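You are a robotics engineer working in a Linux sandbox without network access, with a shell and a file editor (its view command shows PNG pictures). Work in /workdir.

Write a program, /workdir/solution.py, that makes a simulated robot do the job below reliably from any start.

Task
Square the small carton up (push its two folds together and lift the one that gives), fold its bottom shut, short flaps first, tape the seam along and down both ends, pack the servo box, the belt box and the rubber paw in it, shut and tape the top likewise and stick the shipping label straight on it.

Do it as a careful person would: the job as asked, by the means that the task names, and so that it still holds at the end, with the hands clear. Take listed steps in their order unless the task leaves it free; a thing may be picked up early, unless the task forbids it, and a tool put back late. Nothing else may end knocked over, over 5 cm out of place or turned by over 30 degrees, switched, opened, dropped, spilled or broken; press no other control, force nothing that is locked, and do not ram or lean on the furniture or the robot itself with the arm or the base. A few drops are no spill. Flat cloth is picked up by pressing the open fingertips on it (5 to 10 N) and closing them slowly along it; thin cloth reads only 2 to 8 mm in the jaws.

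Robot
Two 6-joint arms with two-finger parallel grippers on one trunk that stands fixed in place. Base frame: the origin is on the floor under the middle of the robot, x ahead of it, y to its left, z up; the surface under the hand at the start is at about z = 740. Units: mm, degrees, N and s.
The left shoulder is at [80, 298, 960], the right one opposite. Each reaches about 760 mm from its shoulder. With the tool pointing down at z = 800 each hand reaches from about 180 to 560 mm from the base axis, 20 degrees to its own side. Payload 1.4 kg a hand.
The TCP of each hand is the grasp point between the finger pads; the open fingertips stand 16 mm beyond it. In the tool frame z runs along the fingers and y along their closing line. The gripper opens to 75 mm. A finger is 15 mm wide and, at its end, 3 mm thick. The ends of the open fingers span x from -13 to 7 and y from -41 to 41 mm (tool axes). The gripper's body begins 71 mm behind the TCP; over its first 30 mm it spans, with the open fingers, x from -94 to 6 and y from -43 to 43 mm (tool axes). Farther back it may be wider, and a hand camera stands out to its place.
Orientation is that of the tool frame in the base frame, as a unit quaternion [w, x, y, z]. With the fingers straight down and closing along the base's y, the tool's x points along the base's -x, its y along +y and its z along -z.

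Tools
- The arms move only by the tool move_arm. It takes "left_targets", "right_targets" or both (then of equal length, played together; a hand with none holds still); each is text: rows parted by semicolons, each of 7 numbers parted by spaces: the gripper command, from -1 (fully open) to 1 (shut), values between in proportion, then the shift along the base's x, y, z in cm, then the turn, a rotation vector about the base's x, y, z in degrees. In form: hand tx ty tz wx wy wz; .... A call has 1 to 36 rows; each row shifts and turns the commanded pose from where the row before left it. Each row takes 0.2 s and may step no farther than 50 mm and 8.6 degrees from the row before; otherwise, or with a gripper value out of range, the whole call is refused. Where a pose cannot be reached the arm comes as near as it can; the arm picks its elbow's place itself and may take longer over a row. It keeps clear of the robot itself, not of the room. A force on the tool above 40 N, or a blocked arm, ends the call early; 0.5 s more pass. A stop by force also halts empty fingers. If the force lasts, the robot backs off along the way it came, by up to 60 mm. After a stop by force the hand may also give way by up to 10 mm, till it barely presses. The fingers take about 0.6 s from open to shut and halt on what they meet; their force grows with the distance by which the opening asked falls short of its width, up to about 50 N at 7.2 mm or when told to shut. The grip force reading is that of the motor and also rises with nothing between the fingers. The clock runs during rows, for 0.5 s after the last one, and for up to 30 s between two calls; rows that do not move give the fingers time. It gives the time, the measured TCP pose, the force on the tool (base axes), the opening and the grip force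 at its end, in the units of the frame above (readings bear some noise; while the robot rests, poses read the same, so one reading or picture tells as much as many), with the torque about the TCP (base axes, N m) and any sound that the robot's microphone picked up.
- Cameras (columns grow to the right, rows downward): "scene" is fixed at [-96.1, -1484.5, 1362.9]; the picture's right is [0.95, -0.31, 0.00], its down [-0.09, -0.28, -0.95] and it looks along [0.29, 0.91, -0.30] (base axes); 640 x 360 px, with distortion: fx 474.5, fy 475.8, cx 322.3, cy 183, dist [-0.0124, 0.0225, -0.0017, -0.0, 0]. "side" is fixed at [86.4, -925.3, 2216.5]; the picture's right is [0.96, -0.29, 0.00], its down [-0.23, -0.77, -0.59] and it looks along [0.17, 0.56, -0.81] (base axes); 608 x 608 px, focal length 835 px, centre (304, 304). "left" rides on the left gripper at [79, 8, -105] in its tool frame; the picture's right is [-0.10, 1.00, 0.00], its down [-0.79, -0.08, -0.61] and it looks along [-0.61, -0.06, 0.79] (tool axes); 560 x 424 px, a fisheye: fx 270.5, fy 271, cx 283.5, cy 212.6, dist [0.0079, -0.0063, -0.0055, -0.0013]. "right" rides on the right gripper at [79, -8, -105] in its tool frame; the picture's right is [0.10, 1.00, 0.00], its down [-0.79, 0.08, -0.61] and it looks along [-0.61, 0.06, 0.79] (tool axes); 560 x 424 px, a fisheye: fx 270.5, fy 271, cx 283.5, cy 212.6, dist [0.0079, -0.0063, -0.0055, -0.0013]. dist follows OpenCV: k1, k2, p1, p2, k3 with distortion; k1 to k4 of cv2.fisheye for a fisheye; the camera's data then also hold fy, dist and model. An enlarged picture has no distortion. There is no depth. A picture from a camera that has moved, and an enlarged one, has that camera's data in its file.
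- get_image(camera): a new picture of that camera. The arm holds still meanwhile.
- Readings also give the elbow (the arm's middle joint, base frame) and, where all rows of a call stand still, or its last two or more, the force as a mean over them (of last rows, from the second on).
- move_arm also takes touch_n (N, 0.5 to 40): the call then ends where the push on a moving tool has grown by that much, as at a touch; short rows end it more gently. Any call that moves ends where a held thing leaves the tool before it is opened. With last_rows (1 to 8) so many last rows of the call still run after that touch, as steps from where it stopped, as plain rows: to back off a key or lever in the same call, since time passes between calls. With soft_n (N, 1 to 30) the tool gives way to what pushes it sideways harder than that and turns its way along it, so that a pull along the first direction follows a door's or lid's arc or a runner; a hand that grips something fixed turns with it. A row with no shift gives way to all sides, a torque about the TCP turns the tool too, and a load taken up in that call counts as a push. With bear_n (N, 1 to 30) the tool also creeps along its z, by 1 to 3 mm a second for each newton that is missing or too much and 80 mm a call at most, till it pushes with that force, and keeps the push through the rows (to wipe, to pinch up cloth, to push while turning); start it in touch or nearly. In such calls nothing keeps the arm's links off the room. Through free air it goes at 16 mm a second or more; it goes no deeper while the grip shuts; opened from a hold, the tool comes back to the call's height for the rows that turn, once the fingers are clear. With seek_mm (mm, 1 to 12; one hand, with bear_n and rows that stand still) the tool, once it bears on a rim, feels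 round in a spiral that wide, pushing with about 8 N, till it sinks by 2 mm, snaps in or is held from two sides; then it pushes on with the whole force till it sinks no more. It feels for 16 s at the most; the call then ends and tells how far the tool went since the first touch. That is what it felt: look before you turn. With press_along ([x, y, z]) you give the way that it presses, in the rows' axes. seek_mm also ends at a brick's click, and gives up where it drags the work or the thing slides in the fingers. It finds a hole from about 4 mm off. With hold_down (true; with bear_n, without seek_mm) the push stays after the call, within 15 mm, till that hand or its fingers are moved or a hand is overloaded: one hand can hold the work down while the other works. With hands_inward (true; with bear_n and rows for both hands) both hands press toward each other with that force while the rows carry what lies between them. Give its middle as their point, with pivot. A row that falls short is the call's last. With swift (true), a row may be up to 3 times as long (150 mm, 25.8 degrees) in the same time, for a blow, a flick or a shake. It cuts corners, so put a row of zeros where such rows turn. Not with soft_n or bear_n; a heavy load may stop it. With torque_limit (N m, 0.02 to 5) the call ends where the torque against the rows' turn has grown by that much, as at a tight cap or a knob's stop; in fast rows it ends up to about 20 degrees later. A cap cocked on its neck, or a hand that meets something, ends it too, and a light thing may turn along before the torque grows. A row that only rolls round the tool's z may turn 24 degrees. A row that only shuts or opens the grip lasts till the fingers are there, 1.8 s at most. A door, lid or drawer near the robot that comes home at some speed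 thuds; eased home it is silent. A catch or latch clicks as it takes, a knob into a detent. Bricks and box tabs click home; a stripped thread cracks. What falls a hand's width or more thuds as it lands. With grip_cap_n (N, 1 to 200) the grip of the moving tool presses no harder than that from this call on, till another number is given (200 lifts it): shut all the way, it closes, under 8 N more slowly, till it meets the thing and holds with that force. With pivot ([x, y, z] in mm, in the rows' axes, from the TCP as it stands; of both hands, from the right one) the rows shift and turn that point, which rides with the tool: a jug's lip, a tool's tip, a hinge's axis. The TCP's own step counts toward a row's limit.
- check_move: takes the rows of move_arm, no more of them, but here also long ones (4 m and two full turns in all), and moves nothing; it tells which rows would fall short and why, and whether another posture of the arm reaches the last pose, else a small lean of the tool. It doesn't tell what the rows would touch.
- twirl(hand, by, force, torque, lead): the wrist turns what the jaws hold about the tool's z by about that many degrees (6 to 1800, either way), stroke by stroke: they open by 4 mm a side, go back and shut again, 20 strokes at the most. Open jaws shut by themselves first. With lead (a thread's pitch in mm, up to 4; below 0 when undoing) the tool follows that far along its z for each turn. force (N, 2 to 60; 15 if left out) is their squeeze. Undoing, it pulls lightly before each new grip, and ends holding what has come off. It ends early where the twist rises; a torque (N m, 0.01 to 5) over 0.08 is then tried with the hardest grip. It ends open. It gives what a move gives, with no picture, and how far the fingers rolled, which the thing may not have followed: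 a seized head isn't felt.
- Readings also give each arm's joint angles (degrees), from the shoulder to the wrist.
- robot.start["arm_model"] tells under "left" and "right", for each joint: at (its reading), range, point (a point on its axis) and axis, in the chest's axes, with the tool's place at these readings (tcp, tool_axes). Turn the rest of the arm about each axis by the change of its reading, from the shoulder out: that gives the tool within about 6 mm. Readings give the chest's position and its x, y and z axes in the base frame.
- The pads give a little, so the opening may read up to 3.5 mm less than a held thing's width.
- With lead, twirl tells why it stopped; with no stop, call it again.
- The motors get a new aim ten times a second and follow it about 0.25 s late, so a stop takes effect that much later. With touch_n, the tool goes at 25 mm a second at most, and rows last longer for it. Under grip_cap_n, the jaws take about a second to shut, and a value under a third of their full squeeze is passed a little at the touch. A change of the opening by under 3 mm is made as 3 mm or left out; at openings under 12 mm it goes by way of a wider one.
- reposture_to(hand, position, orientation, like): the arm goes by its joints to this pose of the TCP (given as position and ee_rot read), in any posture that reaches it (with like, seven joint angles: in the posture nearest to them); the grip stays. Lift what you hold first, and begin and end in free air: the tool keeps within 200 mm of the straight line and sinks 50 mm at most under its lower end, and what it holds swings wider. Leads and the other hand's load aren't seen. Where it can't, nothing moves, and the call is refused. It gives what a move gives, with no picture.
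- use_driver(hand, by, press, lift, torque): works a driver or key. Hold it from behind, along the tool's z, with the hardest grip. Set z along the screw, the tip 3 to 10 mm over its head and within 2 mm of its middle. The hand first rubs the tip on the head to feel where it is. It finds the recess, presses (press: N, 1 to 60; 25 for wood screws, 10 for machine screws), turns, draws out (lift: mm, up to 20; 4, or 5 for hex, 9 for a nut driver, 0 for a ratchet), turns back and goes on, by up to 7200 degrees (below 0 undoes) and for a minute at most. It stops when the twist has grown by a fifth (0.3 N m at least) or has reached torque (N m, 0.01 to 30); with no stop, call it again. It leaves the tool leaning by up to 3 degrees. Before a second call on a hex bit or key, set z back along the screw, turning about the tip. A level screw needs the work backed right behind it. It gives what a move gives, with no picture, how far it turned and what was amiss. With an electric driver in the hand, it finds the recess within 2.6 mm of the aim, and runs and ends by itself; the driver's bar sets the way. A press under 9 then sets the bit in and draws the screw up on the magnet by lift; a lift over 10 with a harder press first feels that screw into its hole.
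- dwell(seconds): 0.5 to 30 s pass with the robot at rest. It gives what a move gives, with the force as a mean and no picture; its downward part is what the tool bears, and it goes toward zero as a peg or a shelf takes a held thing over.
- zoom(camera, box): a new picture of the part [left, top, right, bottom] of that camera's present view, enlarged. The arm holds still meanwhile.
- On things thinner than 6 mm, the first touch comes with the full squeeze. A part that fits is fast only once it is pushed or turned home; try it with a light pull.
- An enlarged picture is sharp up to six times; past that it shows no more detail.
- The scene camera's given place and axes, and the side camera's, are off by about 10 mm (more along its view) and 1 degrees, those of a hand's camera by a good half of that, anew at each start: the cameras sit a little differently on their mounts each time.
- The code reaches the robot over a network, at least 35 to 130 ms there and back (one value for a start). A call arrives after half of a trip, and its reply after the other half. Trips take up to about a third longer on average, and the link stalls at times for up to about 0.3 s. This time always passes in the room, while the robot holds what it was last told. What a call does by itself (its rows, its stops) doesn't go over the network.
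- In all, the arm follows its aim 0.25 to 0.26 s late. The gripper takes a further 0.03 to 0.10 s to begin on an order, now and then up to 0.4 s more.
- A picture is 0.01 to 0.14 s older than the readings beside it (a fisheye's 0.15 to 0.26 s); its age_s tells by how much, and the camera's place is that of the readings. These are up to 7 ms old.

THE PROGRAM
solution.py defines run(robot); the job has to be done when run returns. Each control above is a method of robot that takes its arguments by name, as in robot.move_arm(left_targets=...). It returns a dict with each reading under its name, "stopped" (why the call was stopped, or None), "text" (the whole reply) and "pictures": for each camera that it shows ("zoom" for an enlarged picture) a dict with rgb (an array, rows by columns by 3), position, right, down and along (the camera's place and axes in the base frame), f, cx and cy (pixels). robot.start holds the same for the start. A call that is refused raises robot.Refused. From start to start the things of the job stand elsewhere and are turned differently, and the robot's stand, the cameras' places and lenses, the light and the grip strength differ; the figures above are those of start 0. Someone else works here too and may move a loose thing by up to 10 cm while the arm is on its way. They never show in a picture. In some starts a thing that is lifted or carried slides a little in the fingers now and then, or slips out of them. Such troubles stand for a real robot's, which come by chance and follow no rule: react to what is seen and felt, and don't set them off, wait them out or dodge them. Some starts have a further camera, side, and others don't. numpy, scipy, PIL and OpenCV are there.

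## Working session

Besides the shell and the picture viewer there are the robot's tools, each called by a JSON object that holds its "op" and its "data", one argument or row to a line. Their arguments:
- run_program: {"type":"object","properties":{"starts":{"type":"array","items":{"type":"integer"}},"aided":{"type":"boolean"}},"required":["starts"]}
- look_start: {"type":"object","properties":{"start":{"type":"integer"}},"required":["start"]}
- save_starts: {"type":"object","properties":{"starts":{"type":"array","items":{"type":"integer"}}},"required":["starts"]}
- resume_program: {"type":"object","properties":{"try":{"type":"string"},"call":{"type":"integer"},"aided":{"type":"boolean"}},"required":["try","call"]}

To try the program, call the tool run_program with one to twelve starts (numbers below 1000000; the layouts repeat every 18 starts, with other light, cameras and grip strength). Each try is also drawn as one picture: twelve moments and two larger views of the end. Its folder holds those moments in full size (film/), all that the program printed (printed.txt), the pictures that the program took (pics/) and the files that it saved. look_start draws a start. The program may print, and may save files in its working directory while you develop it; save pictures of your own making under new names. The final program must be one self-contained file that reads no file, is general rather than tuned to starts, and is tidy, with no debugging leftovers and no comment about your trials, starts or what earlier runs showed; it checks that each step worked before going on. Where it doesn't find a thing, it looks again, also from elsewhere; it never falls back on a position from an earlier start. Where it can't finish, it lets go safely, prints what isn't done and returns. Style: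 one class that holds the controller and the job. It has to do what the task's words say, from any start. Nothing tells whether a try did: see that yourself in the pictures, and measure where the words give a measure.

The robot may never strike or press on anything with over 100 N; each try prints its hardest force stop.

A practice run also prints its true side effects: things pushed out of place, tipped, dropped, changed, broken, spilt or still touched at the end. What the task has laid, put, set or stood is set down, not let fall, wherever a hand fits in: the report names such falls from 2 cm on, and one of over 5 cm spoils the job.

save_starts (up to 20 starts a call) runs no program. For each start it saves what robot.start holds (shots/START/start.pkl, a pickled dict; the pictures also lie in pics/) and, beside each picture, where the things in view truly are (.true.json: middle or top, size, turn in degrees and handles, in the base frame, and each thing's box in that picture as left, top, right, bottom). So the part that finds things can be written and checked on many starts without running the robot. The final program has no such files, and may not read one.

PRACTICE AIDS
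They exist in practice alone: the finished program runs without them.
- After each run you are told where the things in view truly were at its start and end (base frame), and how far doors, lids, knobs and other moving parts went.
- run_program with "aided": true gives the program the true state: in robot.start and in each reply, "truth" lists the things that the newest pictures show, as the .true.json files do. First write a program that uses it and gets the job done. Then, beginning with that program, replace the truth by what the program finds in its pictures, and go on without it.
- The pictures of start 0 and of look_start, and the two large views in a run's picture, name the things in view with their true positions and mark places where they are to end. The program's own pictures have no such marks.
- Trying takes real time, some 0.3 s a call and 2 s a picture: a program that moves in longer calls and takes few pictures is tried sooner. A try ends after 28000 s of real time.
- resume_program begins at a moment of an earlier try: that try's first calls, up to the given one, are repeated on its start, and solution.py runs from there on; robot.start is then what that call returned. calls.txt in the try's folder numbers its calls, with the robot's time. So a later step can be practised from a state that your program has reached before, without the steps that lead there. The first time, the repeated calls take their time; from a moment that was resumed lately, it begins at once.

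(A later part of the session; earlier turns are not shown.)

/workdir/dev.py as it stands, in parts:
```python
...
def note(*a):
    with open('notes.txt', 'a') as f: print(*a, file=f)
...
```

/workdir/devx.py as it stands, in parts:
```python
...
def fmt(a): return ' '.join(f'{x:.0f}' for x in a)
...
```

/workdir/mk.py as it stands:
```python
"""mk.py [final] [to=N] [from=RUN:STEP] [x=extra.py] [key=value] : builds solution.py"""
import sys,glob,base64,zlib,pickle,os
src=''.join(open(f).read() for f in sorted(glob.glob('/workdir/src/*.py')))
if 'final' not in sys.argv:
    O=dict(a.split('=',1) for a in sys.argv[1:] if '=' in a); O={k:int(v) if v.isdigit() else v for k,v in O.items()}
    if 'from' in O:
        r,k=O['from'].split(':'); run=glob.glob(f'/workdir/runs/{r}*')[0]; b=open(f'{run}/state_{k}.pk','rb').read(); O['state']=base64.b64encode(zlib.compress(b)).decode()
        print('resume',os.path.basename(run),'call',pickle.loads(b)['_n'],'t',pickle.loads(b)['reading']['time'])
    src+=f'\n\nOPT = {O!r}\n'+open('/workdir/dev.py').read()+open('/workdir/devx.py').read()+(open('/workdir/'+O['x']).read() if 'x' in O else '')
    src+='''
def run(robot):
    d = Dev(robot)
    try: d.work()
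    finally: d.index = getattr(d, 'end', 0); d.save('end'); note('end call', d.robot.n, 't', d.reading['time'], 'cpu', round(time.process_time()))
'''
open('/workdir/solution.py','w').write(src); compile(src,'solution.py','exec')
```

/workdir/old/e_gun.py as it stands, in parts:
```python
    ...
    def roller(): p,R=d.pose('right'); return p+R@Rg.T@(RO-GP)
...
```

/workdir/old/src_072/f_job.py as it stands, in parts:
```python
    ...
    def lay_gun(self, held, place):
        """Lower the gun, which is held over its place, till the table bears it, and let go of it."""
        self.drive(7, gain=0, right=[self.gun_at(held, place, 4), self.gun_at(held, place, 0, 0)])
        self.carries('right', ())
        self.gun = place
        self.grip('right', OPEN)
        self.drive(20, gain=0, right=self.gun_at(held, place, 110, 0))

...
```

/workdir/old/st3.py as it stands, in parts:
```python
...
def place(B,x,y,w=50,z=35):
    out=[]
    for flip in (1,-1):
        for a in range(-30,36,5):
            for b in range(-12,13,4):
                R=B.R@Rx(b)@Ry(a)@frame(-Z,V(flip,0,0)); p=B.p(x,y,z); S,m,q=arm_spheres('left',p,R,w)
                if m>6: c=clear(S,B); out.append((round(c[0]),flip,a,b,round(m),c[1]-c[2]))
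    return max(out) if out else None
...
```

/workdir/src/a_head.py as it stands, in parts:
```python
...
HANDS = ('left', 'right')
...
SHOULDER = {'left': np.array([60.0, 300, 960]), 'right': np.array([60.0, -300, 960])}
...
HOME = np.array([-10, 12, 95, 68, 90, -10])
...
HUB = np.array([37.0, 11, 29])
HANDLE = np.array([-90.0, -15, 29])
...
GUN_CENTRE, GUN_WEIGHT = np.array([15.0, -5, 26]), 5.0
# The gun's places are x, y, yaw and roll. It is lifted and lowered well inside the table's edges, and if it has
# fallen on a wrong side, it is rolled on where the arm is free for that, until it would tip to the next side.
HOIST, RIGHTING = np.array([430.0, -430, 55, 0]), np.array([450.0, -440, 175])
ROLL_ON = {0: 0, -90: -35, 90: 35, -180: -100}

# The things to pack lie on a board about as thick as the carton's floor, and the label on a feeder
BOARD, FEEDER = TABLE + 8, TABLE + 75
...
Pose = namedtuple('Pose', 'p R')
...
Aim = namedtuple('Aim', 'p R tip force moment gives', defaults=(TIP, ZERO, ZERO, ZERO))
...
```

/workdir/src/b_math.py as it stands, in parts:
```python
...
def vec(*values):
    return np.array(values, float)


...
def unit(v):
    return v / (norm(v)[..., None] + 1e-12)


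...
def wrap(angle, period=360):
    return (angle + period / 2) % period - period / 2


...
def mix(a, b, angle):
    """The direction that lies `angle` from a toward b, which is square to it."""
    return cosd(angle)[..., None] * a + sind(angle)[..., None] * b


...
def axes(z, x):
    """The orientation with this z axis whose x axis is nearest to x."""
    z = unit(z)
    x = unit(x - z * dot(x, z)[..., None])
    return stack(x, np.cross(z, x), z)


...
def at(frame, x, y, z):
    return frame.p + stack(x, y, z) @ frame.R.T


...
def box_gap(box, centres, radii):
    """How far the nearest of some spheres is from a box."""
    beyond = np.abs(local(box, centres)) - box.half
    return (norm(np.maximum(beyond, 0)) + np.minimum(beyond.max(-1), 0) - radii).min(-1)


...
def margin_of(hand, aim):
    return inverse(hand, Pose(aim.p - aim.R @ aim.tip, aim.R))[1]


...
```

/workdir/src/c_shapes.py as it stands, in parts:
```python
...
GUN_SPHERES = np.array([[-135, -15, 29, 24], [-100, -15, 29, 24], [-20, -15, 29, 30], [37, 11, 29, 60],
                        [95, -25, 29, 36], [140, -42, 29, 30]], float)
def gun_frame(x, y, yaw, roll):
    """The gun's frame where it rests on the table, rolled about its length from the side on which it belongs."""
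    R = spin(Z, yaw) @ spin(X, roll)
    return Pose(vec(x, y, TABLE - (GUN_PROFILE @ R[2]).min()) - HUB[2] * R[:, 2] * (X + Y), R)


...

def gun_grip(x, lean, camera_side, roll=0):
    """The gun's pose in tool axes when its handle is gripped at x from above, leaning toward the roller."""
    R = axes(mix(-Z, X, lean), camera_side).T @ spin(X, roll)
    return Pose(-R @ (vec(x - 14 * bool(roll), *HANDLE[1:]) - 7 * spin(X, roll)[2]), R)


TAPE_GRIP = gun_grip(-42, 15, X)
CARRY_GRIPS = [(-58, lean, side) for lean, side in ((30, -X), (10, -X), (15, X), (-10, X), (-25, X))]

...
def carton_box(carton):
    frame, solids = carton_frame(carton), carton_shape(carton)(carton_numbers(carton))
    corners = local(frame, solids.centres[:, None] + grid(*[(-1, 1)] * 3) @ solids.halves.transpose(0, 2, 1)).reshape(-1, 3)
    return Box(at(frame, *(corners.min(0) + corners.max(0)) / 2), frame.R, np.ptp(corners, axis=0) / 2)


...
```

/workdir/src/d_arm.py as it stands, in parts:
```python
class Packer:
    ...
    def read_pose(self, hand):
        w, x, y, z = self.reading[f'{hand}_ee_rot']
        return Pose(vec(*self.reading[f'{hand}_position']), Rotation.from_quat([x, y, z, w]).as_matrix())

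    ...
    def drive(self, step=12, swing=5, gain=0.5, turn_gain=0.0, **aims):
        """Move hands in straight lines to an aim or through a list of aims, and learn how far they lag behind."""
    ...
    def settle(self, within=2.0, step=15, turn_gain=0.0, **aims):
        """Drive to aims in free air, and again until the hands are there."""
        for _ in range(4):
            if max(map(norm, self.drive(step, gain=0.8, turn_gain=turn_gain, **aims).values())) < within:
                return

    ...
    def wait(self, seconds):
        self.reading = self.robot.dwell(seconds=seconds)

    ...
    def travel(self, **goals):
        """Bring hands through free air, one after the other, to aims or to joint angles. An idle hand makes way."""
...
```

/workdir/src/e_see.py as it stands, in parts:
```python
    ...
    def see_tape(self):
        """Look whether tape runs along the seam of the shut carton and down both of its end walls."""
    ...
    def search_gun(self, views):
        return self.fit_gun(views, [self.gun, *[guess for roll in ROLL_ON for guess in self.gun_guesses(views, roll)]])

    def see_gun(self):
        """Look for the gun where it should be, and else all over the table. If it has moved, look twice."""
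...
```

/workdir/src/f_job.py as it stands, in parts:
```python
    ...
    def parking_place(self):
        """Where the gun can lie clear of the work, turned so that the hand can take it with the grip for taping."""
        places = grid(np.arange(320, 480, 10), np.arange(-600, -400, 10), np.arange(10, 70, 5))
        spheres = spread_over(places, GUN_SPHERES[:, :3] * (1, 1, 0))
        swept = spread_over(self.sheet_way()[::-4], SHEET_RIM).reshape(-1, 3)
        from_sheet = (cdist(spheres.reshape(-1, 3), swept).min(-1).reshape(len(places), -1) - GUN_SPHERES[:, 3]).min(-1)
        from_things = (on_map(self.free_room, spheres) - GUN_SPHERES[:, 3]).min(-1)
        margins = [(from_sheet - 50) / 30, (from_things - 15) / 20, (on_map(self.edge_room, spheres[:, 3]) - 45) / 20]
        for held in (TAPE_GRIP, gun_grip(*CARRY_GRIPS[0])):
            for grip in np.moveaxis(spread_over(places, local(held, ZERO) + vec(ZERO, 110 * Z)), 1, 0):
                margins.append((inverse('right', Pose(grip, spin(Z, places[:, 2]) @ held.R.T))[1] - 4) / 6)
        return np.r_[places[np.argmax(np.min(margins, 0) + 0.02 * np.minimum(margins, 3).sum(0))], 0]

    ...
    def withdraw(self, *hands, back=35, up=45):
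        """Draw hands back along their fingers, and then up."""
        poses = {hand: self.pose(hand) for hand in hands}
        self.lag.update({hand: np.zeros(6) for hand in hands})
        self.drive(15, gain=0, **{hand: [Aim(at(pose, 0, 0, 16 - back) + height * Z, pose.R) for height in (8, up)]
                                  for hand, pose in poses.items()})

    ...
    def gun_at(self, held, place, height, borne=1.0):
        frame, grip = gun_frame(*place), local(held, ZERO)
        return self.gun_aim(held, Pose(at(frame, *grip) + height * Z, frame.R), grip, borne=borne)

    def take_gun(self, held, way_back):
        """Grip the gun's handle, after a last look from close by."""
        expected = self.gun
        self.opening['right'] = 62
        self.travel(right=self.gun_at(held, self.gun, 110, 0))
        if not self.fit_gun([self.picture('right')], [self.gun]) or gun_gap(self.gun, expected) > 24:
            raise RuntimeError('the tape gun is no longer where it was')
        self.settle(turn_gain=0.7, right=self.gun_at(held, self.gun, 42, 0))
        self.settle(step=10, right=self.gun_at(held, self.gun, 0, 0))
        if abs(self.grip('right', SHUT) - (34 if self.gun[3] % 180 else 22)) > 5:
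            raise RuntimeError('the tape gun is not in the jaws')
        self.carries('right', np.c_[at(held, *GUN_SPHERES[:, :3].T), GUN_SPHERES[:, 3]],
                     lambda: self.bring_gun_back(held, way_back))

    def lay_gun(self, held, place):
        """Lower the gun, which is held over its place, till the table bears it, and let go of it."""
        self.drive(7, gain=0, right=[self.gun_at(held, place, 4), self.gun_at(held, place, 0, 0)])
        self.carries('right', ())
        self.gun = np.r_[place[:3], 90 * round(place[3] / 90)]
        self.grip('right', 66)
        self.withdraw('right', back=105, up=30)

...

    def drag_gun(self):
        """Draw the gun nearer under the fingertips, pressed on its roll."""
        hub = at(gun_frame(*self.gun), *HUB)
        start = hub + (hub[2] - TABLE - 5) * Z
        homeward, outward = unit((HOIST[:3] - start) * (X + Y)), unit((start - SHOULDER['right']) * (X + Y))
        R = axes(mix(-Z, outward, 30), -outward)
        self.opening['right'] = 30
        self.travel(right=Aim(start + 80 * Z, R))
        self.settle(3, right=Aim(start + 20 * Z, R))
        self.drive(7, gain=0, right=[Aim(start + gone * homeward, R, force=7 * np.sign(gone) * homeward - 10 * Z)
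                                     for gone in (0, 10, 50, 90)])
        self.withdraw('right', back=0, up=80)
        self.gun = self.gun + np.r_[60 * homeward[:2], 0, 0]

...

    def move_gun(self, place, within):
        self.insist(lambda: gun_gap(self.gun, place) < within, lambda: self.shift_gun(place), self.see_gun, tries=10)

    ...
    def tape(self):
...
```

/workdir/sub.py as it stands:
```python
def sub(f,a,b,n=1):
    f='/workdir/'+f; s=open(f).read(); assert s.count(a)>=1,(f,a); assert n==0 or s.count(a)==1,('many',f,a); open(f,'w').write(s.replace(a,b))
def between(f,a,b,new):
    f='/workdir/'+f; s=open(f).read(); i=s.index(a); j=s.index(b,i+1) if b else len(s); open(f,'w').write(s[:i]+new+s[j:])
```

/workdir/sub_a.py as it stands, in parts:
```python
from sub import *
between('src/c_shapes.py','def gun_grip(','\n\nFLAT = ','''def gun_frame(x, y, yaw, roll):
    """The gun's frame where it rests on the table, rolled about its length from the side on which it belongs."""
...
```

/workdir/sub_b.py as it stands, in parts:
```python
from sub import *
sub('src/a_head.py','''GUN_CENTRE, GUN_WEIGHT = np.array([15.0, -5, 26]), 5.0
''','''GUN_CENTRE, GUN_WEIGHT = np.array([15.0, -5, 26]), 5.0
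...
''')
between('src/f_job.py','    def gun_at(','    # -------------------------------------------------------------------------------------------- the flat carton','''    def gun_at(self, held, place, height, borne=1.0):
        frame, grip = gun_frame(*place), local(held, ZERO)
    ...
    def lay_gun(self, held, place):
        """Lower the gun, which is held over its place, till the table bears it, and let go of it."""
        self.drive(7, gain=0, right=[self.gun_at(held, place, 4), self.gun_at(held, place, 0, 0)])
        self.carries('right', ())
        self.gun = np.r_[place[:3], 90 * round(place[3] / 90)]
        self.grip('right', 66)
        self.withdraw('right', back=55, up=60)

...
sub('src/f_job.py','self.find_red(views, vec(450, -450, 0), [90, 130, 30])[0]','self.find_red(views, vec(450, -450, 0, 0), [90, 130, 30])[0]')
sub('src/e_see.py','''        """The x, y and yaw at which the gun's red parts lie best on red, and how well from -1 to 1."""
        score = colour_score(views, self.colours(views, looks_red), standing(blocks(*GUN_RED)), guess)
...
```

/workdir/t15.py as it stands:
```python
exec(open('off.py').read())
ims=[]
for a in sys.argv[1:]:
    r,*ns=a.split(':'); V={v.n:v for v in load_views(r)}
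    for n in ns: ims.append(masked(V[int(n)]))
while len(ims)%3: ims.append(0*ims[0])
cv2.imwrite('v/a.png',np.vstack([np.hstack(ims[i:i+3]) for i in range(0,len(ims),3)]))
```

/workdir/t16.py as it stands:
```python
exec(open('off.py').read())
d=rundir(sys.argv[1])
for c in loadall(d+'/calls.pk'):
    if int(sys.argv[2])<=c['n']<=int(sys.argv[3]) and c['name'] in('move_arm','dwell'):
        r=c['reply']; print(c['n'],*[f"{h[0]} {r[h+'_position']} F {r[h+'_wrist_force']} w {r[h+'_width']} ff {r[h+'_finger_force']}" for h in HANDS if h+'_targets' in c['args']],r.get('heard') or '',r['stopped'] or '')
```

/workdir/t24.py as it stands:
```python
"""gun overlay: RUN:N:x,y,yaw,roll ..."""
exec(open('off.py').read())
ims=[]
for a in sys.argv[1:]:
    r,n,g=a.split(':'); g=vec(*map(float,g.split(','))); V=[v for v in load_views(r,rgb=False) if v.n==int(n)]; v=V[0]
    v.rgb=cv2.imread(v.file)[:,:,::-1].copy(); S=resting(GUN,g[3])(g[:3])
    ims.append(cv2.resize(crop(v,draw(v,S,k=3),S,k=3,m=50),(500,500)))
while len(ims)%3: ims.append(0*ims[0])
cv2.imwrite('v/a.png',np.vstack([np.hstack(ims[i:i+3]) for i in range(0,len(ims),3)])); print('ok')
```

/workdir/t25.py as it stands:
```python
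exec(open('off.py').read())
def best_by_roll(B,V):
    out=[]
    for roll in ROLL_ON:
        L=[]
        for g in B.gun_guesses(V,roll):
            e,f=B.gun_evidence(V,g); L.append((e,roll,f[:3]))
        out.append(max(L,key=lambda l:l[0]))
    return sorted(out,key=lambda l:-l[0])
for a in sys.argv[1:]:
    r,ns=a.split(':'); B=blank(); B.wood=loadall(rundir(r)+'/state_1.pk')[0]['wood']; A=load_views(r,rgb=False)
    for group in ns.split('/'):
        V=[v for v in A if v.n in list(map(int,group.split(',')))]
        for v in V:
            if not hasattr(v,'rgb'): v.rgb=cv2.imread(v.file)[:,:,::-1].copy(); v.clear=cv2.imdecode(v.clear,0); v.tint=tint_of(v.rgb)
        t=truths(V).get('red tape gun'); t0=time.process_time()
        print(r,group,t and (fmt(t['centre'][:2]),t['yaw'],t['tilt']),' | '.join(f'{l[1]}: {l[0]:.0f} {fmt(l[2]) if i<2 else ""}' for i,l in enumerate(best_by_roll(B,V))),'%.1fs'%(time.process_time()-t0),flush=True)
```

{"op": "run_program", "data": {
  "starts": [25,32],
  "aided": true
}}

```text
start 25: the program ran to its end; ended at 273 s after 94 calls; force stops 0; side effects: parcel gun on the floor; picture: runs/076_start25/film.png
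truly, at the start (base frame, mm): small carton middle [489.0, -31.0, 742.0], turned -83.0 degrees; servo box middle [396.0, 315.0, 764.0], turned -91.0 degrees; small carton inside top [447.0, -37.0, 818.0], turned -83.0 degrees; belt box middle [475.0, 258.0, 761.0], turned -96.0 degrees; rubber paw middle [391.0, 211.0, 764.0], turned 86.0 degrees; shipping label middle [657.0, 262.0, 815.0], turned -120.0 degrees; small carton left bottom flap middle [403.0, -7.0, 748.0], turned to 0.0 degrees (shut 90.0, open 0.0); small carton front bottom flap middle [404.0, -42.0, 742.0], turned to 0.0 degrees (shut 90.0, open 0.0); small carton back bottom flap middle [423.0, -191.0, 751.0], turned to 0.0 degrees (shut 90.0, open 0.0); small carton left wall middle [485.0, 4.0, 748.0], turned to 2.0 degrees (shut 90.0, open 0.0); small carton right bottom flap middle [431.0, -225.0, 744.0], turned to -0.0 degrees (shut 90.0, open 0.0); shop rag middle [133.0, 822.0, 961.0], its own corners [[244.0, 708.0, 961.0], [249.0, 926.0, 961.0], [29.0, 932.0, 961.0], [24.0, 714.0, 961.0]], 100% lying open; top tool chest drawer middle [-50.0, 667.0, 872.0], slid to 0.0 (shut 0.0, open 375.0); small carton back wall middle [508.0, -180.0, 751.0], turned to 178.0 degrees (shut 90.0, open 0.0); small carton right wall middle [513.0, -215.0, 744.0], turned to 2.0 degrees (shut 90.0, open 0.0); small carton left top flap middle [566.0, 14.0, 748.0], turned to 0.0 degrees (shut 90.0, open 0.0)
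truly, at the end (base frame, mm): small carton middle [489.0, -31.0, 742.0], turned -83.0 degrees; servo box middle [396.0, 315.0, 764.0], turned -91.0 degrees; small carton inside top [447.0, -37.0, 818.0], turned -83.0 degrees; belt box middle [475.0, 258.0, 761.0], turned -96.0 degrees; rubber paw middle [391.0, 211.0, 764.0], turned 86.0 degrees; shipping label middle [657.0, 262.0, 815.0], turned -120.0 degrees; small carton left bottom flap middle [403.0, -7.0, 748.0], turned to 0.0 degrees (shut 90.0, open 0.0); small carton left wall middle [485.0, 4.0, 748.0], turned to 2.0 degrees (shut 90.0, open 0.0); small carton front bottom flap middle [404.0, -42.0, 742.0], turned to 0.0 degrees (shut 90.0, open 0.0); small carton left top flap middle [566.0, 14.0, 748.0], turned to 0.0 degrees (shut 90.0, open 0.0); small carton front top flap middle [575.0, -20.0, 742.0], turned to 0.0 degrees (shut 90.0, open 0.0); small carton back bottom flap middle [423.0, -191.0, 751.0], turned to 0.0 degrees (shut 90.0, open 0.0); small carton back wall middle [508.0, -180.0, 751.0], turned to 178.0 degrees (shut 90.0, open 0.0); order board middle [431.0, 261.0, 744.0], turned -94.0 degrees; small carton back top flap middle [594.0, -169.0, 751.0], turned to 0.0 degrees (shut 90.0, open 0.0); small carton right bottom flap middle [431.0, -225.0, 744.0], turned to -0.0 degrees (shut 90.0, open 0.0)
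truly, parts that move: small carton left bottom flap turns from 90 (shut) to 0 (open) degrees: 0 at the start, 0 to 0 on the way, 0 at the end; small carton front bottom flap turns from 90 (shut) to 0 (open) degrees: 0 at the start, 0 to 0 on the way, 0 at the end; small carton back bottom flap turns from 90 (shut) to 0 (open) degrees: 0 at the start, 0 to 0 on the way, 0 at the end; small carton left wall turns from 90 (shut) to 0 (open) degrees: 2 at the start, 2 to 2 on the way, 2 at the end; small carton right bottom flap turns from 90 (shut) to 0 (open) degrees: -0 at the start, -0 to -0 on the way, -0 at the end; top tool chest drawer slides from 0 (shut) to 375 (open) mm: 0 at the start, 0 to 0 on the way, 0 at the end; small carton back wall turns from 90 (shut) to 0 (open) degrees: 178 at the start, 178 to 178 on the way, 178 at the end; small carton right wall turns from 90 (shut) to 0 (open) degrees: 2 at the start, 2 to 2 on the way, 2 at the end
Could not drops: a move ended early: right hand out of reach, approached as far as the arm can: row 7 (row 7: the arm would meet the robot's body; short by 6.0 mm and 3.0. Not done: drops.

start 32: the program ran to its end; ended at 349 s after 119 calls; force stops 0; side effects: none; picture: runs/076_start32/film.png
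truly, at the start (base frame, mm): small carton middle [509.0, -70.0, 742.0], turned -68.0 degrees; servo box middle [378.0, 270.0, 764.0], turned -83.0 degrees; small carton inside top [470.0, -86.0, 818.0], turned -68.0 degrees; belt box middle [464.0, 225.0, 761.0], turned -88.0 degrees; rubber paw middle [388.0, 167.0, 764.0], turned 94.0 degrees; shipping label middle [567.0, 206.0, 815.0], turned -92.0 degrees; order board middle [420.0, 221.0, 744.0], turned -86.0 degrees; small carton left bottom flap middle [419.0, -69.0, 748.0], turned to 0.0 degrees (shut 90.0, open 0.0); small carton front bottom flap middle [429.0, -102.0, 742.0], turned to 0.0 degrees (shut 90.0, open 0.0); label feeder middle [593.0, 205.0, 777.0], turned -92.0 degrees; small carton left wall middle [495.0, -37.0, 748.0], turned to 2.0 degrees (shut 90.0, open 0.0); small carton back bottom flap middle [485.0, -241.0, 751.0], turned to 0.0 degrees (shut 90.0, open 0.0); small carton left top flap middle [571.0, -6.0, 748.0], turned to 0.0 degrees (shut 90.0, open 0.0); small carton right bottom flap middle [502.0, -272.0, 744.0], turned to -0.0 degrees (shut 90.0, open 0.0); small carton front top flap middle [588.0, -37.0, 742.0], turned to 0.0 degrees (shut 90.0, open 0.0); small carton back wall middle [565.0, -208.0, 751.0], turned to 178.0 degrees (shut 90.0, open 0.0)
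truly, at the end (base frame, mm): small carton middle [508.0, -69.0, 742.0], turned -67.0 degrees; servo box middle [378.0, 270.0, 764.0], turned -83.0 degrees; small carton inside top [469.0, -85.0, 818.0], turned -67.0 degrees; belt box middle [464.0, 225.0, 761.0], turned -88.0 degrees; rubber paw middle [388.0, 167.0, 764.0], turned 94.0 degrees; shipping label middle [567.0, 206.0, 815.0], turned -92.0 degrees; red tape gun middle [394.0, -461.0, 786.0], turned 18.0 degrees; order board middle [420.0, 221.0, 744.0], turned -86.0 degrees; label feeder middle [593.0, 205.0, 777.0], turned -92.0 degrees; small carton right bottom flap middle [503.0, -272.0, 744.0], turned to -0.0 degrees (shut 90.0, open 0.0); teal t-shirt middle [689.0, 429.0, 772.0], its own corners (two of the hem, then the upper outer ends) [[604.0, 415.0, 742.0], [681.0, 433.0, 741.0], [737.0, 331.0, 741.0], [632.0, 503.0, 741.0]], the middle of its top edge [779.0, 402.0, 742.0], 20% lying open; small carton back bottom flap middle [486.0, -241.0, 751.0], turned to 0.4 degrees (shut 90.0, open 0.0); small carton right wall middle [579.0, -240.0, 744.0], turned to 2.0 degrees (shut 90.0, open 0.0); small carton back wall middle [566.0, -208.0, 751.0], turned to 178.0 degrees (shut 90.0, open 0.0)
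truly, parts that move: small carton left bottom flap turns from 90 (shut) to 0 (open) degrees: 0 at the start, 0 to 0 on the way, 0 at the end; small carton front bottom flap turns from 90 (shut) to 0 (open) degrees: 0 at the start, 0 to 0.1 on the way, 0.1 at the end; small carton left wall turns from 90 (shut) to 0 (open) degrees: 2 at the start, 2 to 2 on the way, 2 at the end; small carton back bottom flap turns from 90 (shut) to 0 (open) degrees: 0 at the start, 0 to 0.4 on the way, 0.4 at the end; small carton left top flap turns from 90 (shut) to 0 (open) degrees: 0 at the start, 0 to 0.1 on the way, 0.1 at the end; small carton right bottom flap turns from 90 (shut) to 0 (open) degrees: -0 at the start, -0 to -0 on the way, -0 at the end; small carton front top flap turns from 90 (shut) to 0 (open) degrees: 0 at the start, 0 to 0 on the way, -0 at the end; small carton back wall turns from 90 (shut) to 0 (open) degrees: 178 at the start, 178 to 178 on the way, 178 at the end
Could not drops: the tape gun is not to be seen. Not done: drops.
```

```bash
cd /workdir && for s in 25 32; do echo == $s; grep -v "^ *File\|^    \|Traceback\|^$" runs/076_start$s/notes.txt | tail -n +9 | cut -c1-130 | head -60; done
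```

```text
== 25
62   gun True 403 -567 35 0 ([394.0, -575.0, 769.0], 33.0, 0)
== tumble 494 -438 -10 -86 68
68 lay 494 -438 -10 -86
73   gun True 464 -315 71 -90 ([448.0, -363.0, 952.0], 28.0, 60)
75   gun True 483 -276 74 -90 ([389.0, -220.0, 933.0], 122.0, 82)
77   gun True 398 -195 97 90 ([419.0, -263.0, 957.0], 97.0, 59)
79   gun True 420 -323 76 0 ([387.0, -407.0, 939.0], 43.0, 65)
81   gun True 335 -182 103 90 ([356.0, -252.0, 921.0], 53.0, 68)
83   gun True 313 -86 90 90 ([240.0, -133.0, 922.0], -161.0, 80)
85   gun True 319 -164 -69 90 ([225.0, -109.0, 954.0], 120.0, 67)
87   gun True 323 -142 124 -180 ([342.0, -196.0, 930.0], 69.0, 78)
89   gun True 226 -31 142 0 ([217.0, -105.0, 909.0], 89.0, 81)
91   gun True 179 26 89 90 ([184.0, -39.0, 922.0], -77.0, 92)
92   TROUBLE a move ended early: right hand out of reach, approached as far as the arm can: row 7 (row 7: the arm would meet the r
end call 94 t 272.9 cpu 67
== 32
62   gun True 350 -560 24 0 ([367.0, -560.0, 769.0], 24.0, 0)
== tumble 446 -425 122 -86 68
68 lay 446 -425 122 -86
73   gun True 516 -443 91 0 ([532.0, -447.0, 771.0], 94.0, 3)
75   gun True 516 -442 93 0 ([532.0, -447.0, 771.0], 94.0, 3)
77 tumbled wall 2 b 0 0 0 0 t 0 0 0 0 [508.0, -69.0, 746.0] -67.0 2
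79   gun True 519 -445 95 0 ([532.0, -447.0, 771.0], 94.0, 3)
86 lay 350 -560 25 0
91   gun True 351 -561 26 0 ([366.0, -564.0, 769.0], 26.0, 0)
93   gun True 350 -561 27 0 ([366.0, -564.0, 769.0], 26.0, 0)
== tumble 483 -412 146 -86 100
100 lay 483 -412 146 -86
105   gun False 483 -412 146 -90 ([387.0, -406.0, 982.0], 46.0, 18)
107   gun False 483 -412 146 -90 ([360.0, -469.0, 973.0], 39.0, 18)
109   gun False 483 -412 146 -90 ([360.0, -263.0, 972.0], 84.0, 14)
111   gun True 424 92 44 90 ([361.0, -61.0, 968.0], 109.0, 10)
113   gun True 306 -88 -90 -90 ([333.0, 47.0, 985.0], 114.0, 11)
115   gun True 489 -509 -66 -90 ([254.0, -76.0, 969.0], 113.0, 14)
117   gun True 466 -375 118 90 ([453.0, -519.0, 959.0], 23.0, 14)
117   TROUBLE the tape gun is not to be seen ['work', 'drops', 'see_gun']
end call 119 t 349.1 cpu 67
```

```bash
cd /workdir && python3 t16.py 076_start25 67 73 | cut -c1-200;  python3 t16.py 076_start32 99 105 | cut -c1-200; grep -h "^69 \|^71 \|^101 \|^103 " runs/076_start*/moves.txt | cut -c1-150; ls runs/076_start25/film | head -20; python3 t15.py 076_start25:73:75:77 076_start32:105:107:109 && echo ok
```

```text
67 r [430.2, -452.8, 799.4] F [2.8, -1.4, -4.8] w 21.8 ff 51.8  
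68 r [437.2, -445.2, 839.1] F [-1.1, 1.1, -2.0] w 21.8 ff 51.8  
69 r [431.8, -445.6, 813.4] F [-1.6, 1.6, 3.2] w 21.8 ff 51.5  
70 r [431.5, -445.4, 813.5] F [-2.3, 0.1, 1.5] w 65.7 ff 0.3  
71 r [393.7, -347.7, 847.8] F [1.7, 0.2, -2.9] w 65.8 ff 0.4  
72 r [428.6, -386.9, 1023.9] F [0.3, 1.7, -5.2] w 21.8 ff 51.9  
99 r [501.4, -500.8, 796.3] F [-5.5, 2.0, -3.3] w 21.8 ff 55.0  
100 r [539.2, -438.6, 853.9] F [-4.1, 1.7, -1.7] w 21.8 ff 54.6  
101 r [538.3, -439.0, 824.7] F [-1.7, 1.4, 1.7] w 21.8 ff 54.9  
102 r [538.3, -439.0, 825.1] F [-0.5, 1.1, 0.7] w 66.3 ff 0.7  
103 r [448.3, -491.4, 852.4] F [1.3, 0.3, -3.5] w 66.4 ff 0.3  
104 r [365.6, -446.9, 1006.7] F [0.7, -0.6, -5.3] w 21.4 ff 54.9  
69 lay_gun | r at 433 -434 818 miss 2 -2 2 lag -1 3 -5 1 -0 -0 F -2 2 3 w 21.8 
71 withdraw | r at 402 -352 847 miss 1 2 7 lag 0 0 0 0 0 0 F 2 0 -3 w 65.8 
69 lay_gun | r at 481 -469 819 miss 2 -1 1 lag -2 1 -6 0 1 -0 F -0 1 1 w 21.8 
71 withdraw | r at 398 -499 849 miss 1 -3 6 lag 0 0 0 0 0 0 F 1 -1 -2 w 66.3 
101 lay_gun | r at 534 -435 818 miss 2 -3 2 lag -2 3 -5 0 1 0 F -2 1 2 w 21.8 
103 withdraw | r at 458 -478 848 miss 0 -3 7 lag 0 0 0 0 0 0 F 1 0 -4 w 66.4 
00_0s.png
01_14s.png
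02_39s.png
03_56s.png
04_71s.png
05_92s.png
06_125s.png
07_156s.png
08_176s.png
09_204s.png
10_246s.png
11_273s.png
ok
```

```bash
cd /workdir && grep -H "gun " runs/07[0-2]*/notes.txt runs/06*/notes.txt | grep -v ", 0)$" | grep "gun True\|gun False" | grep -v None | cut -c1-140 | head; cat > e.py <<'E'
from sub import *
sub('src/f_job.py',"self.withdraw('right', back=105, up=30)","self.withdraw('right', back=55, up=60)")
between('src/a_head.py',"# The gun's places are","# The things to pack",'''HOIST = np.array([430.0, -430, 55, 0])    # where it is lifted and lowered, well inside the table's edges: x, y, yaw and roll

''')
between('src/c_shapes.py','def gun_grip(','TAPE_GRIP =','''def gun_grip(x, lean, camera_side):
    """The gun's pose in tool axes when its handle is gripped at x from above, leaning toward the roller."""
    R = axes(mix(-Z, X, lean), camera_side).T
    return Pose(-R @ vec(x, HANDLE[1], HANDLE[2] - 7), R)


''')
sub('src/c_shapes.py',"CARRY_GRIPS = [(-58, lean, side) for","CARRY_GRIPS = [gun_grip(-58, lean, side) for")
sub('src/f_job.py',"gun_grip(*CARRY_GRIPS[0])","CARRY_GRIPS[0]")
sub('src/e_see.py',"for roll in ROLL_ON for","for roll in (0, 90) for")
sub('src/f_job.py',"(34 if self.gun[3] % 180 else 22)","22")
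sub('src/f_job.py',"self.gun = np.r_[place[:3], 90 * round(place[3] / 90)]","self.gun = place")
between('src/f_job.py','    def drag_gun(self):','    def move_gun','''    def push_gun(self, start, direction, press):
        """Move the gun by a level stroke of the fingertips, which meanwhile press down so hard."""
        outward = unit((start - SHOULDER['right']) * (X + Y))
        R = axes(mix(-Z, outward, 30), -outward)
        self.opening['right'] = 30
        self.travel(right=Aim(start + 80 * Z, R))
        self.settle(3, right=Aim(start + 20 * Z, R))
        self.drive(7, gain=0, right=[Aim(start + gone * direction, R, force=press * (0.7 * np.sign(gone) * direction - Z))
                                     for gone in (0, 10, 50, 95)])
        self.withdraw('right', back=0, up=80)
        self.gun = np.r_[self.gun[:2] + 60 * direction[:2], self.gun[2], 0]

    def shift_gun(self, place):
        """Carry the gun, just clear of the table, toward a place as far as the best grip allows.

        If it has fallen upright it is first tipped on to its side, and if it is out of reach it is drawn nearer.
        """
        def course():
            return np.linspace(self.gun, np.r_[place[:2], self.gun[2] + wrap(place[2] - self.gun[2]), 0], 9)

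        def reach(held):
            margins = [[margin_of('right', self.gun_at(held, row, height)) for height in (0, 70)] for row in course()]
            return np.cumprod(np.min(margins, 1) > 3).sum()
        frame, held = gun_frame(*self.gun), max(CARRY_GRIPS, key=reach)
        if self.gun[3]:
            return self.push_gun(at(frame, *HUB + (-10, 15, 70)), -frame.R[:, 2], 0)
        if reach(held) < 2:
            return self.push_gun(at(frame, *HUB + 24 * Z), unit((HOIST[:3] - frame.p) * (X + Y)), 10)
        self.take_gun(held, self.gun)
        rows, carton = course()[:max(reach(held), 1)], carton_box(self.carton)
        self.gun_home = self.gun if self.gun_home is None else self.gun_home
        height = 18
        if any(box_gap(carton, at(gun_frame(*row), *GUN_SPHERES[:, :3].T), GUN_SPHERES[:, 3]) < 0 for row in rows[1:]):
            height += 2 * carton.half[2]
            self.travel(left=HOME)
        self.drive(8, gain=0, right=[self.gun_at(held, self.gun, 4), *[self.gun_at(held, row, height) for row in rows]])
        self.lay_gun(held, rows[-1])

''')
E
python3 e.py; grep -n "ROLL_ON\|RIGHTING" src/*.py *.py | cut -c1-100
```

```text
runs/072_start29/notes.txt:314   gun False 326 -599 15 ([347.0, -586.0, 878.0], 16.0, 1)
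runs/072_start29/notes.txt:316   gun False 326 -599 15 ([347.0, -586.0, 878.0], 16.0, 1)
runs/072_start29/notes.txt:318   gun False 326 -599 15 ([347.0, -586.0, 878.0], 16.0, 1)
runs/072_start29/notes.txt:326   gun True 591 -347 -215 ([609.0, -334.0, 801.0], 151.0, 90)
runs/072_start29/notes.txt:334   gun True 619 -351 -220 ([609.0, -334.0, 801.0], 151.0, 90)
runs/072_start29/notes.txt:338   gun True 618 -348 -220 ([609.0, -334.0, 801.0], 151.0, 90)
runs/072_start29/notes.txt:342   gun True 617 -352 -219 ([609.0, -334.0, 801.0], 151.0, 90)
runs/072_start29/notes.txt:346   gun True 616 -352 -219 ([609.0, -334.0, 801.0], 151.0, 90)
runs/072_start29/notes.txt:350   gun True 620 -355 -218 ([609.0, -334.0, 801.0], 151.0, 90)
runs/072_start29/notes.txt:354   gun False 620 -355 -218 ([609.0, -334.0, 801.0], 151.0, 90)
e.py:15:sub('src/e_see.py',"for roll in ROLL_ON for","for roll in (0, 90) for")
solution.py:56:HOIST, RIGHTING = np.array([430.0, -430, 55, 0]), np.array([450.0, -440, 175])
solution.py:57:ROLL_ON = {0: 0, -90: -35, 90: 35, -180: -100}
solution.py:1229:        return self.fit_gun(views, [self.gun, *[guess for roll in ROLL_ON for guess
solution.py:1435:        goal = RIGHTING if roll else place
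solution.py:1439:            return np.vstack([rows, np.linspace(rows[-1], np.r_[rows[-1, :3], ROLL_
sub_b.py:6:HOIST, RIGHTING = np.array([430.0, -430, 55, 0]), np.array([450.0, -440, 175])
sub_b.py:7:ROLL_ON = {0: 0, -90: -25, 90: 25, -180: -100}
sub_b.py:59:        goal = RIGHTING if roll else place
sub_b.py:63:            return np.vstack([rows, np.linspace(rows[-1], np.r_[rows[-1, :3], ROLL_ON[ro
t25.py:4:    for roll in ROLL_ON:
```

```bash
cd /workdir && rm -f sub_b.py; sed -i 's/for roll in ROLL_ON:/for roll in (0,90,-90):/' t25.py; grep -n "" runs/072_start29/notes.txt | sed -n '/^[0-9]*:== 8/,$p' | grep -v "File\|:    " | cut -c1-170 | head -24; python3 t16.py 072_start29 303 324 | cut -c1-230; python3 t25.py 072_start29:326/334/338/342 | cut -c1-200; python3 t24.py 072_start29:326:605,-340,151,90 072_start29:334:605,-340,151,90 072_start29:338:605,-340,151,90
```

```text
35:== 8 tape the bottom call 289 t 635.9 cpu 57
36:301   carton 0.39 guess 427 -100 -31 87 90 90 90 90 fit 425 -99 -31 89 91 91 88 90 true 439 -91 -29 87 99 100 90 90 z 864 0.6s
37:303   gun True 326 -599 15 ([348.0, -588.0, 769.0], 16.0, 0)
38:309   TROUBLE a move ended early: the right hand has lost what it held ['travel', 'follow', 'run_rows']
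39:314   gun False 326 -599 15 ([347.0, -586.0, 878.0], 16.0, 1)
40:316   gun False 326 -599 15 ([347.0, -586.0, 878.0], 16.0, 1)
41:318   gun False 326 -599 15 ([347.0, -586.0, 878.0], 16.0, 1)
42:326   gun True 591 -347 -215 ([609.0, -334.0, 801.0], 151.0, 90)
43:330   carton 0.30 guess 425 -99 -31 89 90 90 90 90 fit 417 -91 -32 87 90 90 90 90 true 429 -82 -30 87 99 99 53 53 z 864 1.7s
44:330   carton 0.37 guess 417 -91 -32 87 90 90 90 90 fit 418 -91 -31 87 94 100 54 54 true 429 -82 -30 87 99 99 53 53 z 864 2.5s
45:330   tape seen False False
46:330   TROUBLE the tape gun lies out of reach ['shift_gun']
47:334   gun True 619 -351 -220 ([609.0, -334.0, 801.0], 151.0, 90)
48:334   TROUBLE the tape gun lies out of reach ['shift_gun']
49:338   gun True 618 -348 -220 ([609.0, -334.0, 801.0], 151.0, 90)
50:338   TROUBLE the tape gun lies out of reach ['shift_gun']
51:342   gun True 617 -352 -219 ([609.0, -334.0, 801.0], 151.0, 90)
52:342   TROUBLE the tape gun lies out of reach ['shift_gun']
53:346   gun True 616 -352 -219 ([609.0, -334.0, 801.0], 151.0, 90)
54:346   TROUBLE the tape gun lies out of reach ['shift_gun']
55:350   gun True 620 -355 -218 ([609.0, -334.0, 801.0], 151.0, 90)
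56:350   TROUBLE 5 tries did not do it ['once', 'park_gun']
57:354   gun False 620 -355 -218 ([609.0, -334.0, 801.0], 151.0, 90)
58:356   gun False 620 -355 -218 ([609.0, -334.0, 801.0], 151.0, 90)
304 r [305.7, -636.8, 814.3] F [-0.1, 0.3, 1.5] w 61.2 ff 0.0  
305 r [304.3, -636.0, 812.2] F [1.4, 0.3, 0.6] w 61.2 ff 0.0  
306 r [303.4, -636.6, 769.4] F [0.1, 0.5, 0.9] w 61.2 ff 0.1  
307 r [302.6, -637.1, 768.9] F [0.5, -0.9, 1.8] w 21.7 ff 51.6  
308 r [303.2, -633.1, 878.6] F [-0.1, 1.7, -5.8] w 21.7 ff 52.4  
309 r [553.9, -402.7, 1102.2] F [0.2, -0.4, 0.0] w 0.0 ff 40.9 thud stopped in row 36 (right hand): the held thing left the tool; the commanded pose is now the measured one
310 l [396.3, -68.3, 942.2] F [-0.7, 1.8, 3.0] w 46.5 ff 0.1  
311 l [375.4, -50.6, 1036.6] F [-2.7, 4.3, -2.6] w 46.5 ff 0.0  
312 r [554.0, -402.4, 1102.2] F [0.3, 0.5, 0.2] w 16.1 ff 0.0  
313 r [235.8, -634.0, 953.2] F [-0.2, 1.8, 1.2] w 0.0 ff 39.7  
315 r [308.8, -570.9, 980.7] F [-0.3, -1.2, -1.2] w 0.0 ff 39.9  
317 r [260.3, -643.0, 964.9] F [0.3, -0.2, 1.5] w 0.0 ff 40.0  
319 r [298.8, -574.1, 984.1] F [1.2, -1.8, -0.7] w 0.0 ff 40.2  
321 r [311.2, -382.8, 989.7] F [0.4, -2.4, 0.3] w 0.0 ff 40.1  
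323 r [327.7, -168.3, 1001.0] F [-1.5, -0.4, 0.4] w 0.0 ff 39.8  
072_start29 326 ('609 -334', 151.0, 90) -90: 42 589 -348 149 | 90: 27 583 -341 152 | 0: 12  2.1s
072_start29 334 ('609 -334', 151.0, 90) -90: 38 588 -346 150 | 90: 28 584 -343 152 | 0: 0  1.8s
072_start29 338 ('609 -334', 151.0, 90) -90: 37 588 -345 150 | 90: 27 584 -341 152 | 0: 0  1.8s
072_start29 342 ('609 -334', 151.0, 90) -90: 37 588 -345 150 | 90: 26 584 -342 152 | 0: 0  1.5s
ok
```

```bash
cd /workdir && cat > e.py <<'E'
from sub import *
sub('src/e_see.py',"for roll in (0, 90) for","for roll in (0, -90, 90) for")
sub('src/f_job.py',"at(frame, *HUB + (-10, 15, 70))","at(frame, *HUB + 70 * Z) + 22 * Z")
E
python3 e.py; cat > x6.py <<'E'
class Dev(Dev):
    def push_gun(s, *a): note(s.robot.n, 'push', *a); super().push_gun(*a)
    def lay_gun(s, held, place): note(s.robot.n, 'lay', fmt(place)); super().lay_gun(held, place)
    def steps(s):
        def go():
            s.robot.n = 312; s.wait(0.5); s.order = {h: s.read_pose(h) for h in HANDS}
            s.gun, s.park, s.gun_home = [np.r_[g, 0] for g in (s.gun, s.park, s.gun_home)]
            s.see_gun(); s.see_tape(); s.tape()
        return [('x', go)]
E
python3 mk.py from=072_start29:8 x=x6.py shots=0; sed -n 308,316p runs/072_start29/calls.txt | cut -c1-100
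```

```text
resume 072_start29 call 289 t 635.9
308 665.5 s move_arm
309 674.0 s move_arm
310 675.3 s move_arm
311 677.5 s move_arm
312 678.7 s move_arm
313 683.4 s move_arm
314 683.5 s get_image
315 686.6 s move_arm
316 686.7 s get_image
```

{"op": "resume_program", "data": {
  "try": "072_start29",
  "call": 312,
  "aided": true
}}

```text
start 29: the program ran to its end; ended at 924 s after 106 calls; force stops 0; side effects: parcel gun is still touched; picture: runs/077_start29/film.png
truly, at the start (base frame, mm): small carton middle [446.0, -114.0, 742.0], turned -115.0 degrees; servo box middle [414.0, 139.0, 764.0], turned 98.0 degrees; small carton inside top [408.0, -96.0, 818.0], turned -115.0 degrees; belt box middle [328.0, 183.0, 761.0], turned 93.0 degrees; rubber paw middle [403.0, 242.0, 764.0], turned -85.0 degrees; shipping label middle [560.0, 187.0, 815.0], turned -85.0 degrees; order board middle [372.0, 187.0, 744.0], turned 95.0 degrees; small carton front bottom flap middle [368.0, -77.0, 742.0], turned to 0.0 degrees (shut 90.0, open 0.0); small carton left bottom flap middle [387.0, -47.0, 748.0], turned to 0.0 degrees (shut 90.0, open 0.0); small carton back bottom flap middle [304.0, -213.0, 751.0], turned to 0.0 degrees (shut 90.0, open 0.0); small carton left wall middle [461.0, -82.0, 748.0], turned to 2.0 degrees (shut 90.0, open 0.0); small carton right bottom flap middle [292.0, -246.0, 744.0], turned to -0.0 degrees (shut 90.0, open 0.0); small carton back wall middle [382.0, -250.0, 751.0], turned to 178.0 degrees (shut 90.0, open 0.0); small carton right wall middle [367.0, -282.0, 744.0], turned to 2.0 degrees (shut 90.0, open 0.0); small carton front top flap middle [524.0, -151.0, 742.0], turned to 0.0 degrees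 (shut 90.0, open 0.0); label feeder middle [586.0, 190.0, 777.0], turned -85.0 degrees
truly, at the end (base frame, mm): small carton middle [477.0, -144.0, 864.0], turned -28.0 degrees; servo box middle [414.0, 139.0, 764.0], turned 98.0 degrees; small carton inside top [513.0, -76.0, 906.0], turned -28.0 degrees; belt box middle [328.0, 183.0, 761.0], turned 93.0 degrees; rubber paw middle [403.0, 242.0, 764.0], turned -85.0 degrees; shipping label middle [560.0, 187.0, 815.0], turned -85.0 degrees; red tape gun middle [293.0, -287.0, 769.0], turned 142.0 degrees; small carton left bottom flap middle [446.0, -39.0, 902.0], turned to 99.1 degrees (shut 90.0, open 0.0); small carton left wall middle [412.0, -22.0, 864.0], turned to 92.1 degrees (shut 90.0, open 0.0); small carton back bottom flap middle [530.0, -33.0, 935.0], turned to 52.9 degrees (shut 90.0, open 0.0); small carton front bottom flap middle [491.0, -117.0, 935.0], turned to 53.4 degrees (shut 90.0, open 0.0); small carton front top flap middle [476.0, -145.0, 778.0], turned to -1.5 degrees (shut 90.0, open 0.0); small carton back wall middle [544.0, -6.0, 864.0], turned to 87.9 degrees (shut 90.0, open 0.0); small carton left top flap middle [412.0, -22.0, 782.0], turned to 0.0 degrees (shut 90.0, open 0.0); small carton right bottom flap middle [575.0, -111.0, 902.0], turned to 99.4 degrees (shut 90.0, open 0.0); small carton back top flap middle [544.0, -7.0, 778.0], turned to 1.4 degrees (shut 90.0, open 0.0)
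truly, parts that move: small carton front bottom flap turns from 90 (shut) to 0 (open) degrees: 0 at the start, -20.5 to 90.5 on the way, 53.4 at the end; small carton left bottom flap turns from 90 (shut) to 0 (open) degrees: 0 at the start, 0 to 169.2 on the way, 99.1 at the end; small carton back bottom flap turns from 90 (shut) to 0 (open) degrees: 0 at the start, -14.1 to 90 on the way, 52.9 at the end; small carton left wall turns from 90 (shut) to 0 (open) degrees: 2 at the start, 2 to 135 on the way, 92.1 at the end; small carton right bottom flap turns from 90 (shut) to 0 (open) degrees: -0 at the start, -2.8 to 170.9 on the way, 99.4 at the end; small carton back wall turns from 90 (shut) to 0 (open) degrees: 178 at the start, 45 to 178 on the way, 87.9 at the end; small carton right wall turns from 90 (shut) to 0 (open) degrees: 2 at the start, 2 to 135 on the way, 92.1 at the end; small carton front top flap turns from 90 (shut) to 0 (open) degrees: 0 at the start, -1.5 to 3 on the way, -1.5 at the end
the right hand cannot reach [ 268. -630.  780.]; looking again
the right hand cannot reach [ 288. -625.  814.]; looking again
while letting go: the right hand cannot reach [ 282. -626.  795.]
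while letting go: the right hand cannot reach [ 282. -626.  795.]
while letting go: the right hand cannot reach [ 282. -625.  795.]
the tape gun is not to be seen; looking again
a move ended early: right hand out of reach, approached as far as the arm can: row 14 (row 14: the arm would meet the robot's body; short by 7.0 mm and 3.0; looking again
a move ended early: right hand out of reach, approached as far as the arm can: row 11 (row 11: the arm would meet the robot's body; short by 7.0 mm and 0.0; looking again
a move ended early: right hand out of reach, approached as far as the arm can: row 1 (row 1: the arm would meet the robot's body; short by 7.0 mm and 2.0; looking again
Could not x: a move ended early: right hand out of reach, approached as far as the arm can: row 1 (row 1: the arm would meet the robot's body; short by 5.0 mm and 2.0. Not done: x.
```

```bash
cd /workdir && ls -d runs/077*; grep -v "^ *File\|^    \|Traceback\|^$" runs/077*/notes.txt | cut -c1-170 | head -50
```

```text
runs/077_start29
315   gun False 326 -598 15 0 ([348.0, -588.0, 769.0], 16.0, 0)
317   gun True 590 -345 151 -90 ([348.0, -588.0, 769.0], 16.0, 0)
319   gun True 589 -344 150 -90 ([609.0, -334.0, 801.0], 151.0, 90)
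323   carton 0.30 guess 427 -100 -31 87 90 90 90 90 fit 417 -91 -31 88 90 90 90 90 true 429 -82 -30 87 99 99 53 53 z 864 1.9s
323   carton 0.38 guess 417 -91 -31 88 90 90 90 90 fit 417 -91 -32 87 90 101 54 54 true 429 -82 -30 87 99 99 53 53 z 864 2.2s
323   tape seen False False
323 push [ 521.8 -386.4  815. ] [ 0.5  0.9 -0. ] 0
330   gun True 589 -326 98 0 ([606.0, -311.0, 769.0], 101.0, 0)
332   gun True 591 -324 100 0 ([606.0, -311.0, 769.0], 101.0, 0)
332 push [ 573.8 -289.2  793. ] [-0.8 -0.6 -0. ] 10
339   gun True 551 -343 128 0 ([567.0, -330.0, 769.0], 128.0, 0)
341   gun True 551 -342 127 0 ([567.0, -330.0, 769.0], 128.0, 0)
344   gun True 555 -344 126 0 ([567.0, -330.0, 769.0], 128.0, 0)
352   TROUBLE the right hand cannot reach [ 268. -630.  780.] ['shift_gun', 'command']
357 lay 555 -344 126 0
362   gun True 552 -344 125 0 ([568.0, -331.0, 769.0], 127.0, 0)
364   gun True 556 -342 125 0 ([568.0, -331.0, 769.0], 127.0, 0)
373 lay 320 -600 15 0
375   TROUBLE the right hand cannot reach [ 288. -625.  814.] ['lay_gun', 'withdraw', 'command']
381   gun True 475 -350 -79 0 ([242.0, -567.0, 1004.0], -7.0, 52)
383   gun False 475 -350 -79 0 ([420.0, -266.0, 1013.0], 75.0, 22)
385   gun False 475 -350 -79 0 ([357.0, -452.0, 1020.0], 48.0, 48)
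387   gun False 475 -350 -79 0 ([334.0, -249.0, 1023.0], 90.0, 43)
389   gun False 475 -350 -79 0 ([316.0, -85.0, 1027.0], 124.0, 38)
389   TROUBLE the tape gun is not to be seen ['park_gun', 'move_gun', 'see_gun']
393   gun True 284 -315 136 -90 ([292.0, -289.0, 769.0], 142.0, 175)
395   gun True 291 -320 135 -90 ([292.0, -289.0, 769.0], 142.0, 175)
399   carton 0.26 guess 417 -91 -32 87 90 90 90 90 fit 495 -84 -30 89 90 90 90 90 true 511 -75 -28 92 99 99 53 53 z 864 1.6s
399   carton 0.33 guess 495 -84 -30 89 90 90 90 90 fit 497 -85 -29 93 98 93 55 52 true 511 -75 -28 92 99 99 53 53 z 864 2.7s
399   tape seen False False
399 push [ 214.9 -343.8  815. ] [ 0.7  0.7 -0. ] 0
400   TROUBLE a move ended early: right hand out of reach, approached as far as the arm can: row 14 (row 14: the arm would meet the robot's body; short by 7.0 mm an ['tra
404   gun True 268 -309 144 90 ([292.0, -288.0, 769.0], 142.0, 176)
406   gun True 255 -299 143 90 ([292.0, -288.0, 769.0], 142.0, 177)
406 push [ 266.5 -220.9  833. ] [-0.6 -0.8 -0. ] 0
410   TROUBLE a move ended early: right hand out of reach, approached as far as the arm can: row 11 (row 11: the arm would meet the robot's body; short by 7.0 mm an ['pus
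413   TROUBLE a move ended early: right hand out of reach, approached as far as the arm can: row 1 (row 1: the arm would meet the robot's body; short by 7.0 mm and  ['fac
416   TROUBLE a move ended early: right hand out of reach, approached as far as the arm can: row 1 (row 1: the arm would meet the robot's body; short by 5.0 mm and  ['fac
end call 418 t 924.0 cpu 45
```

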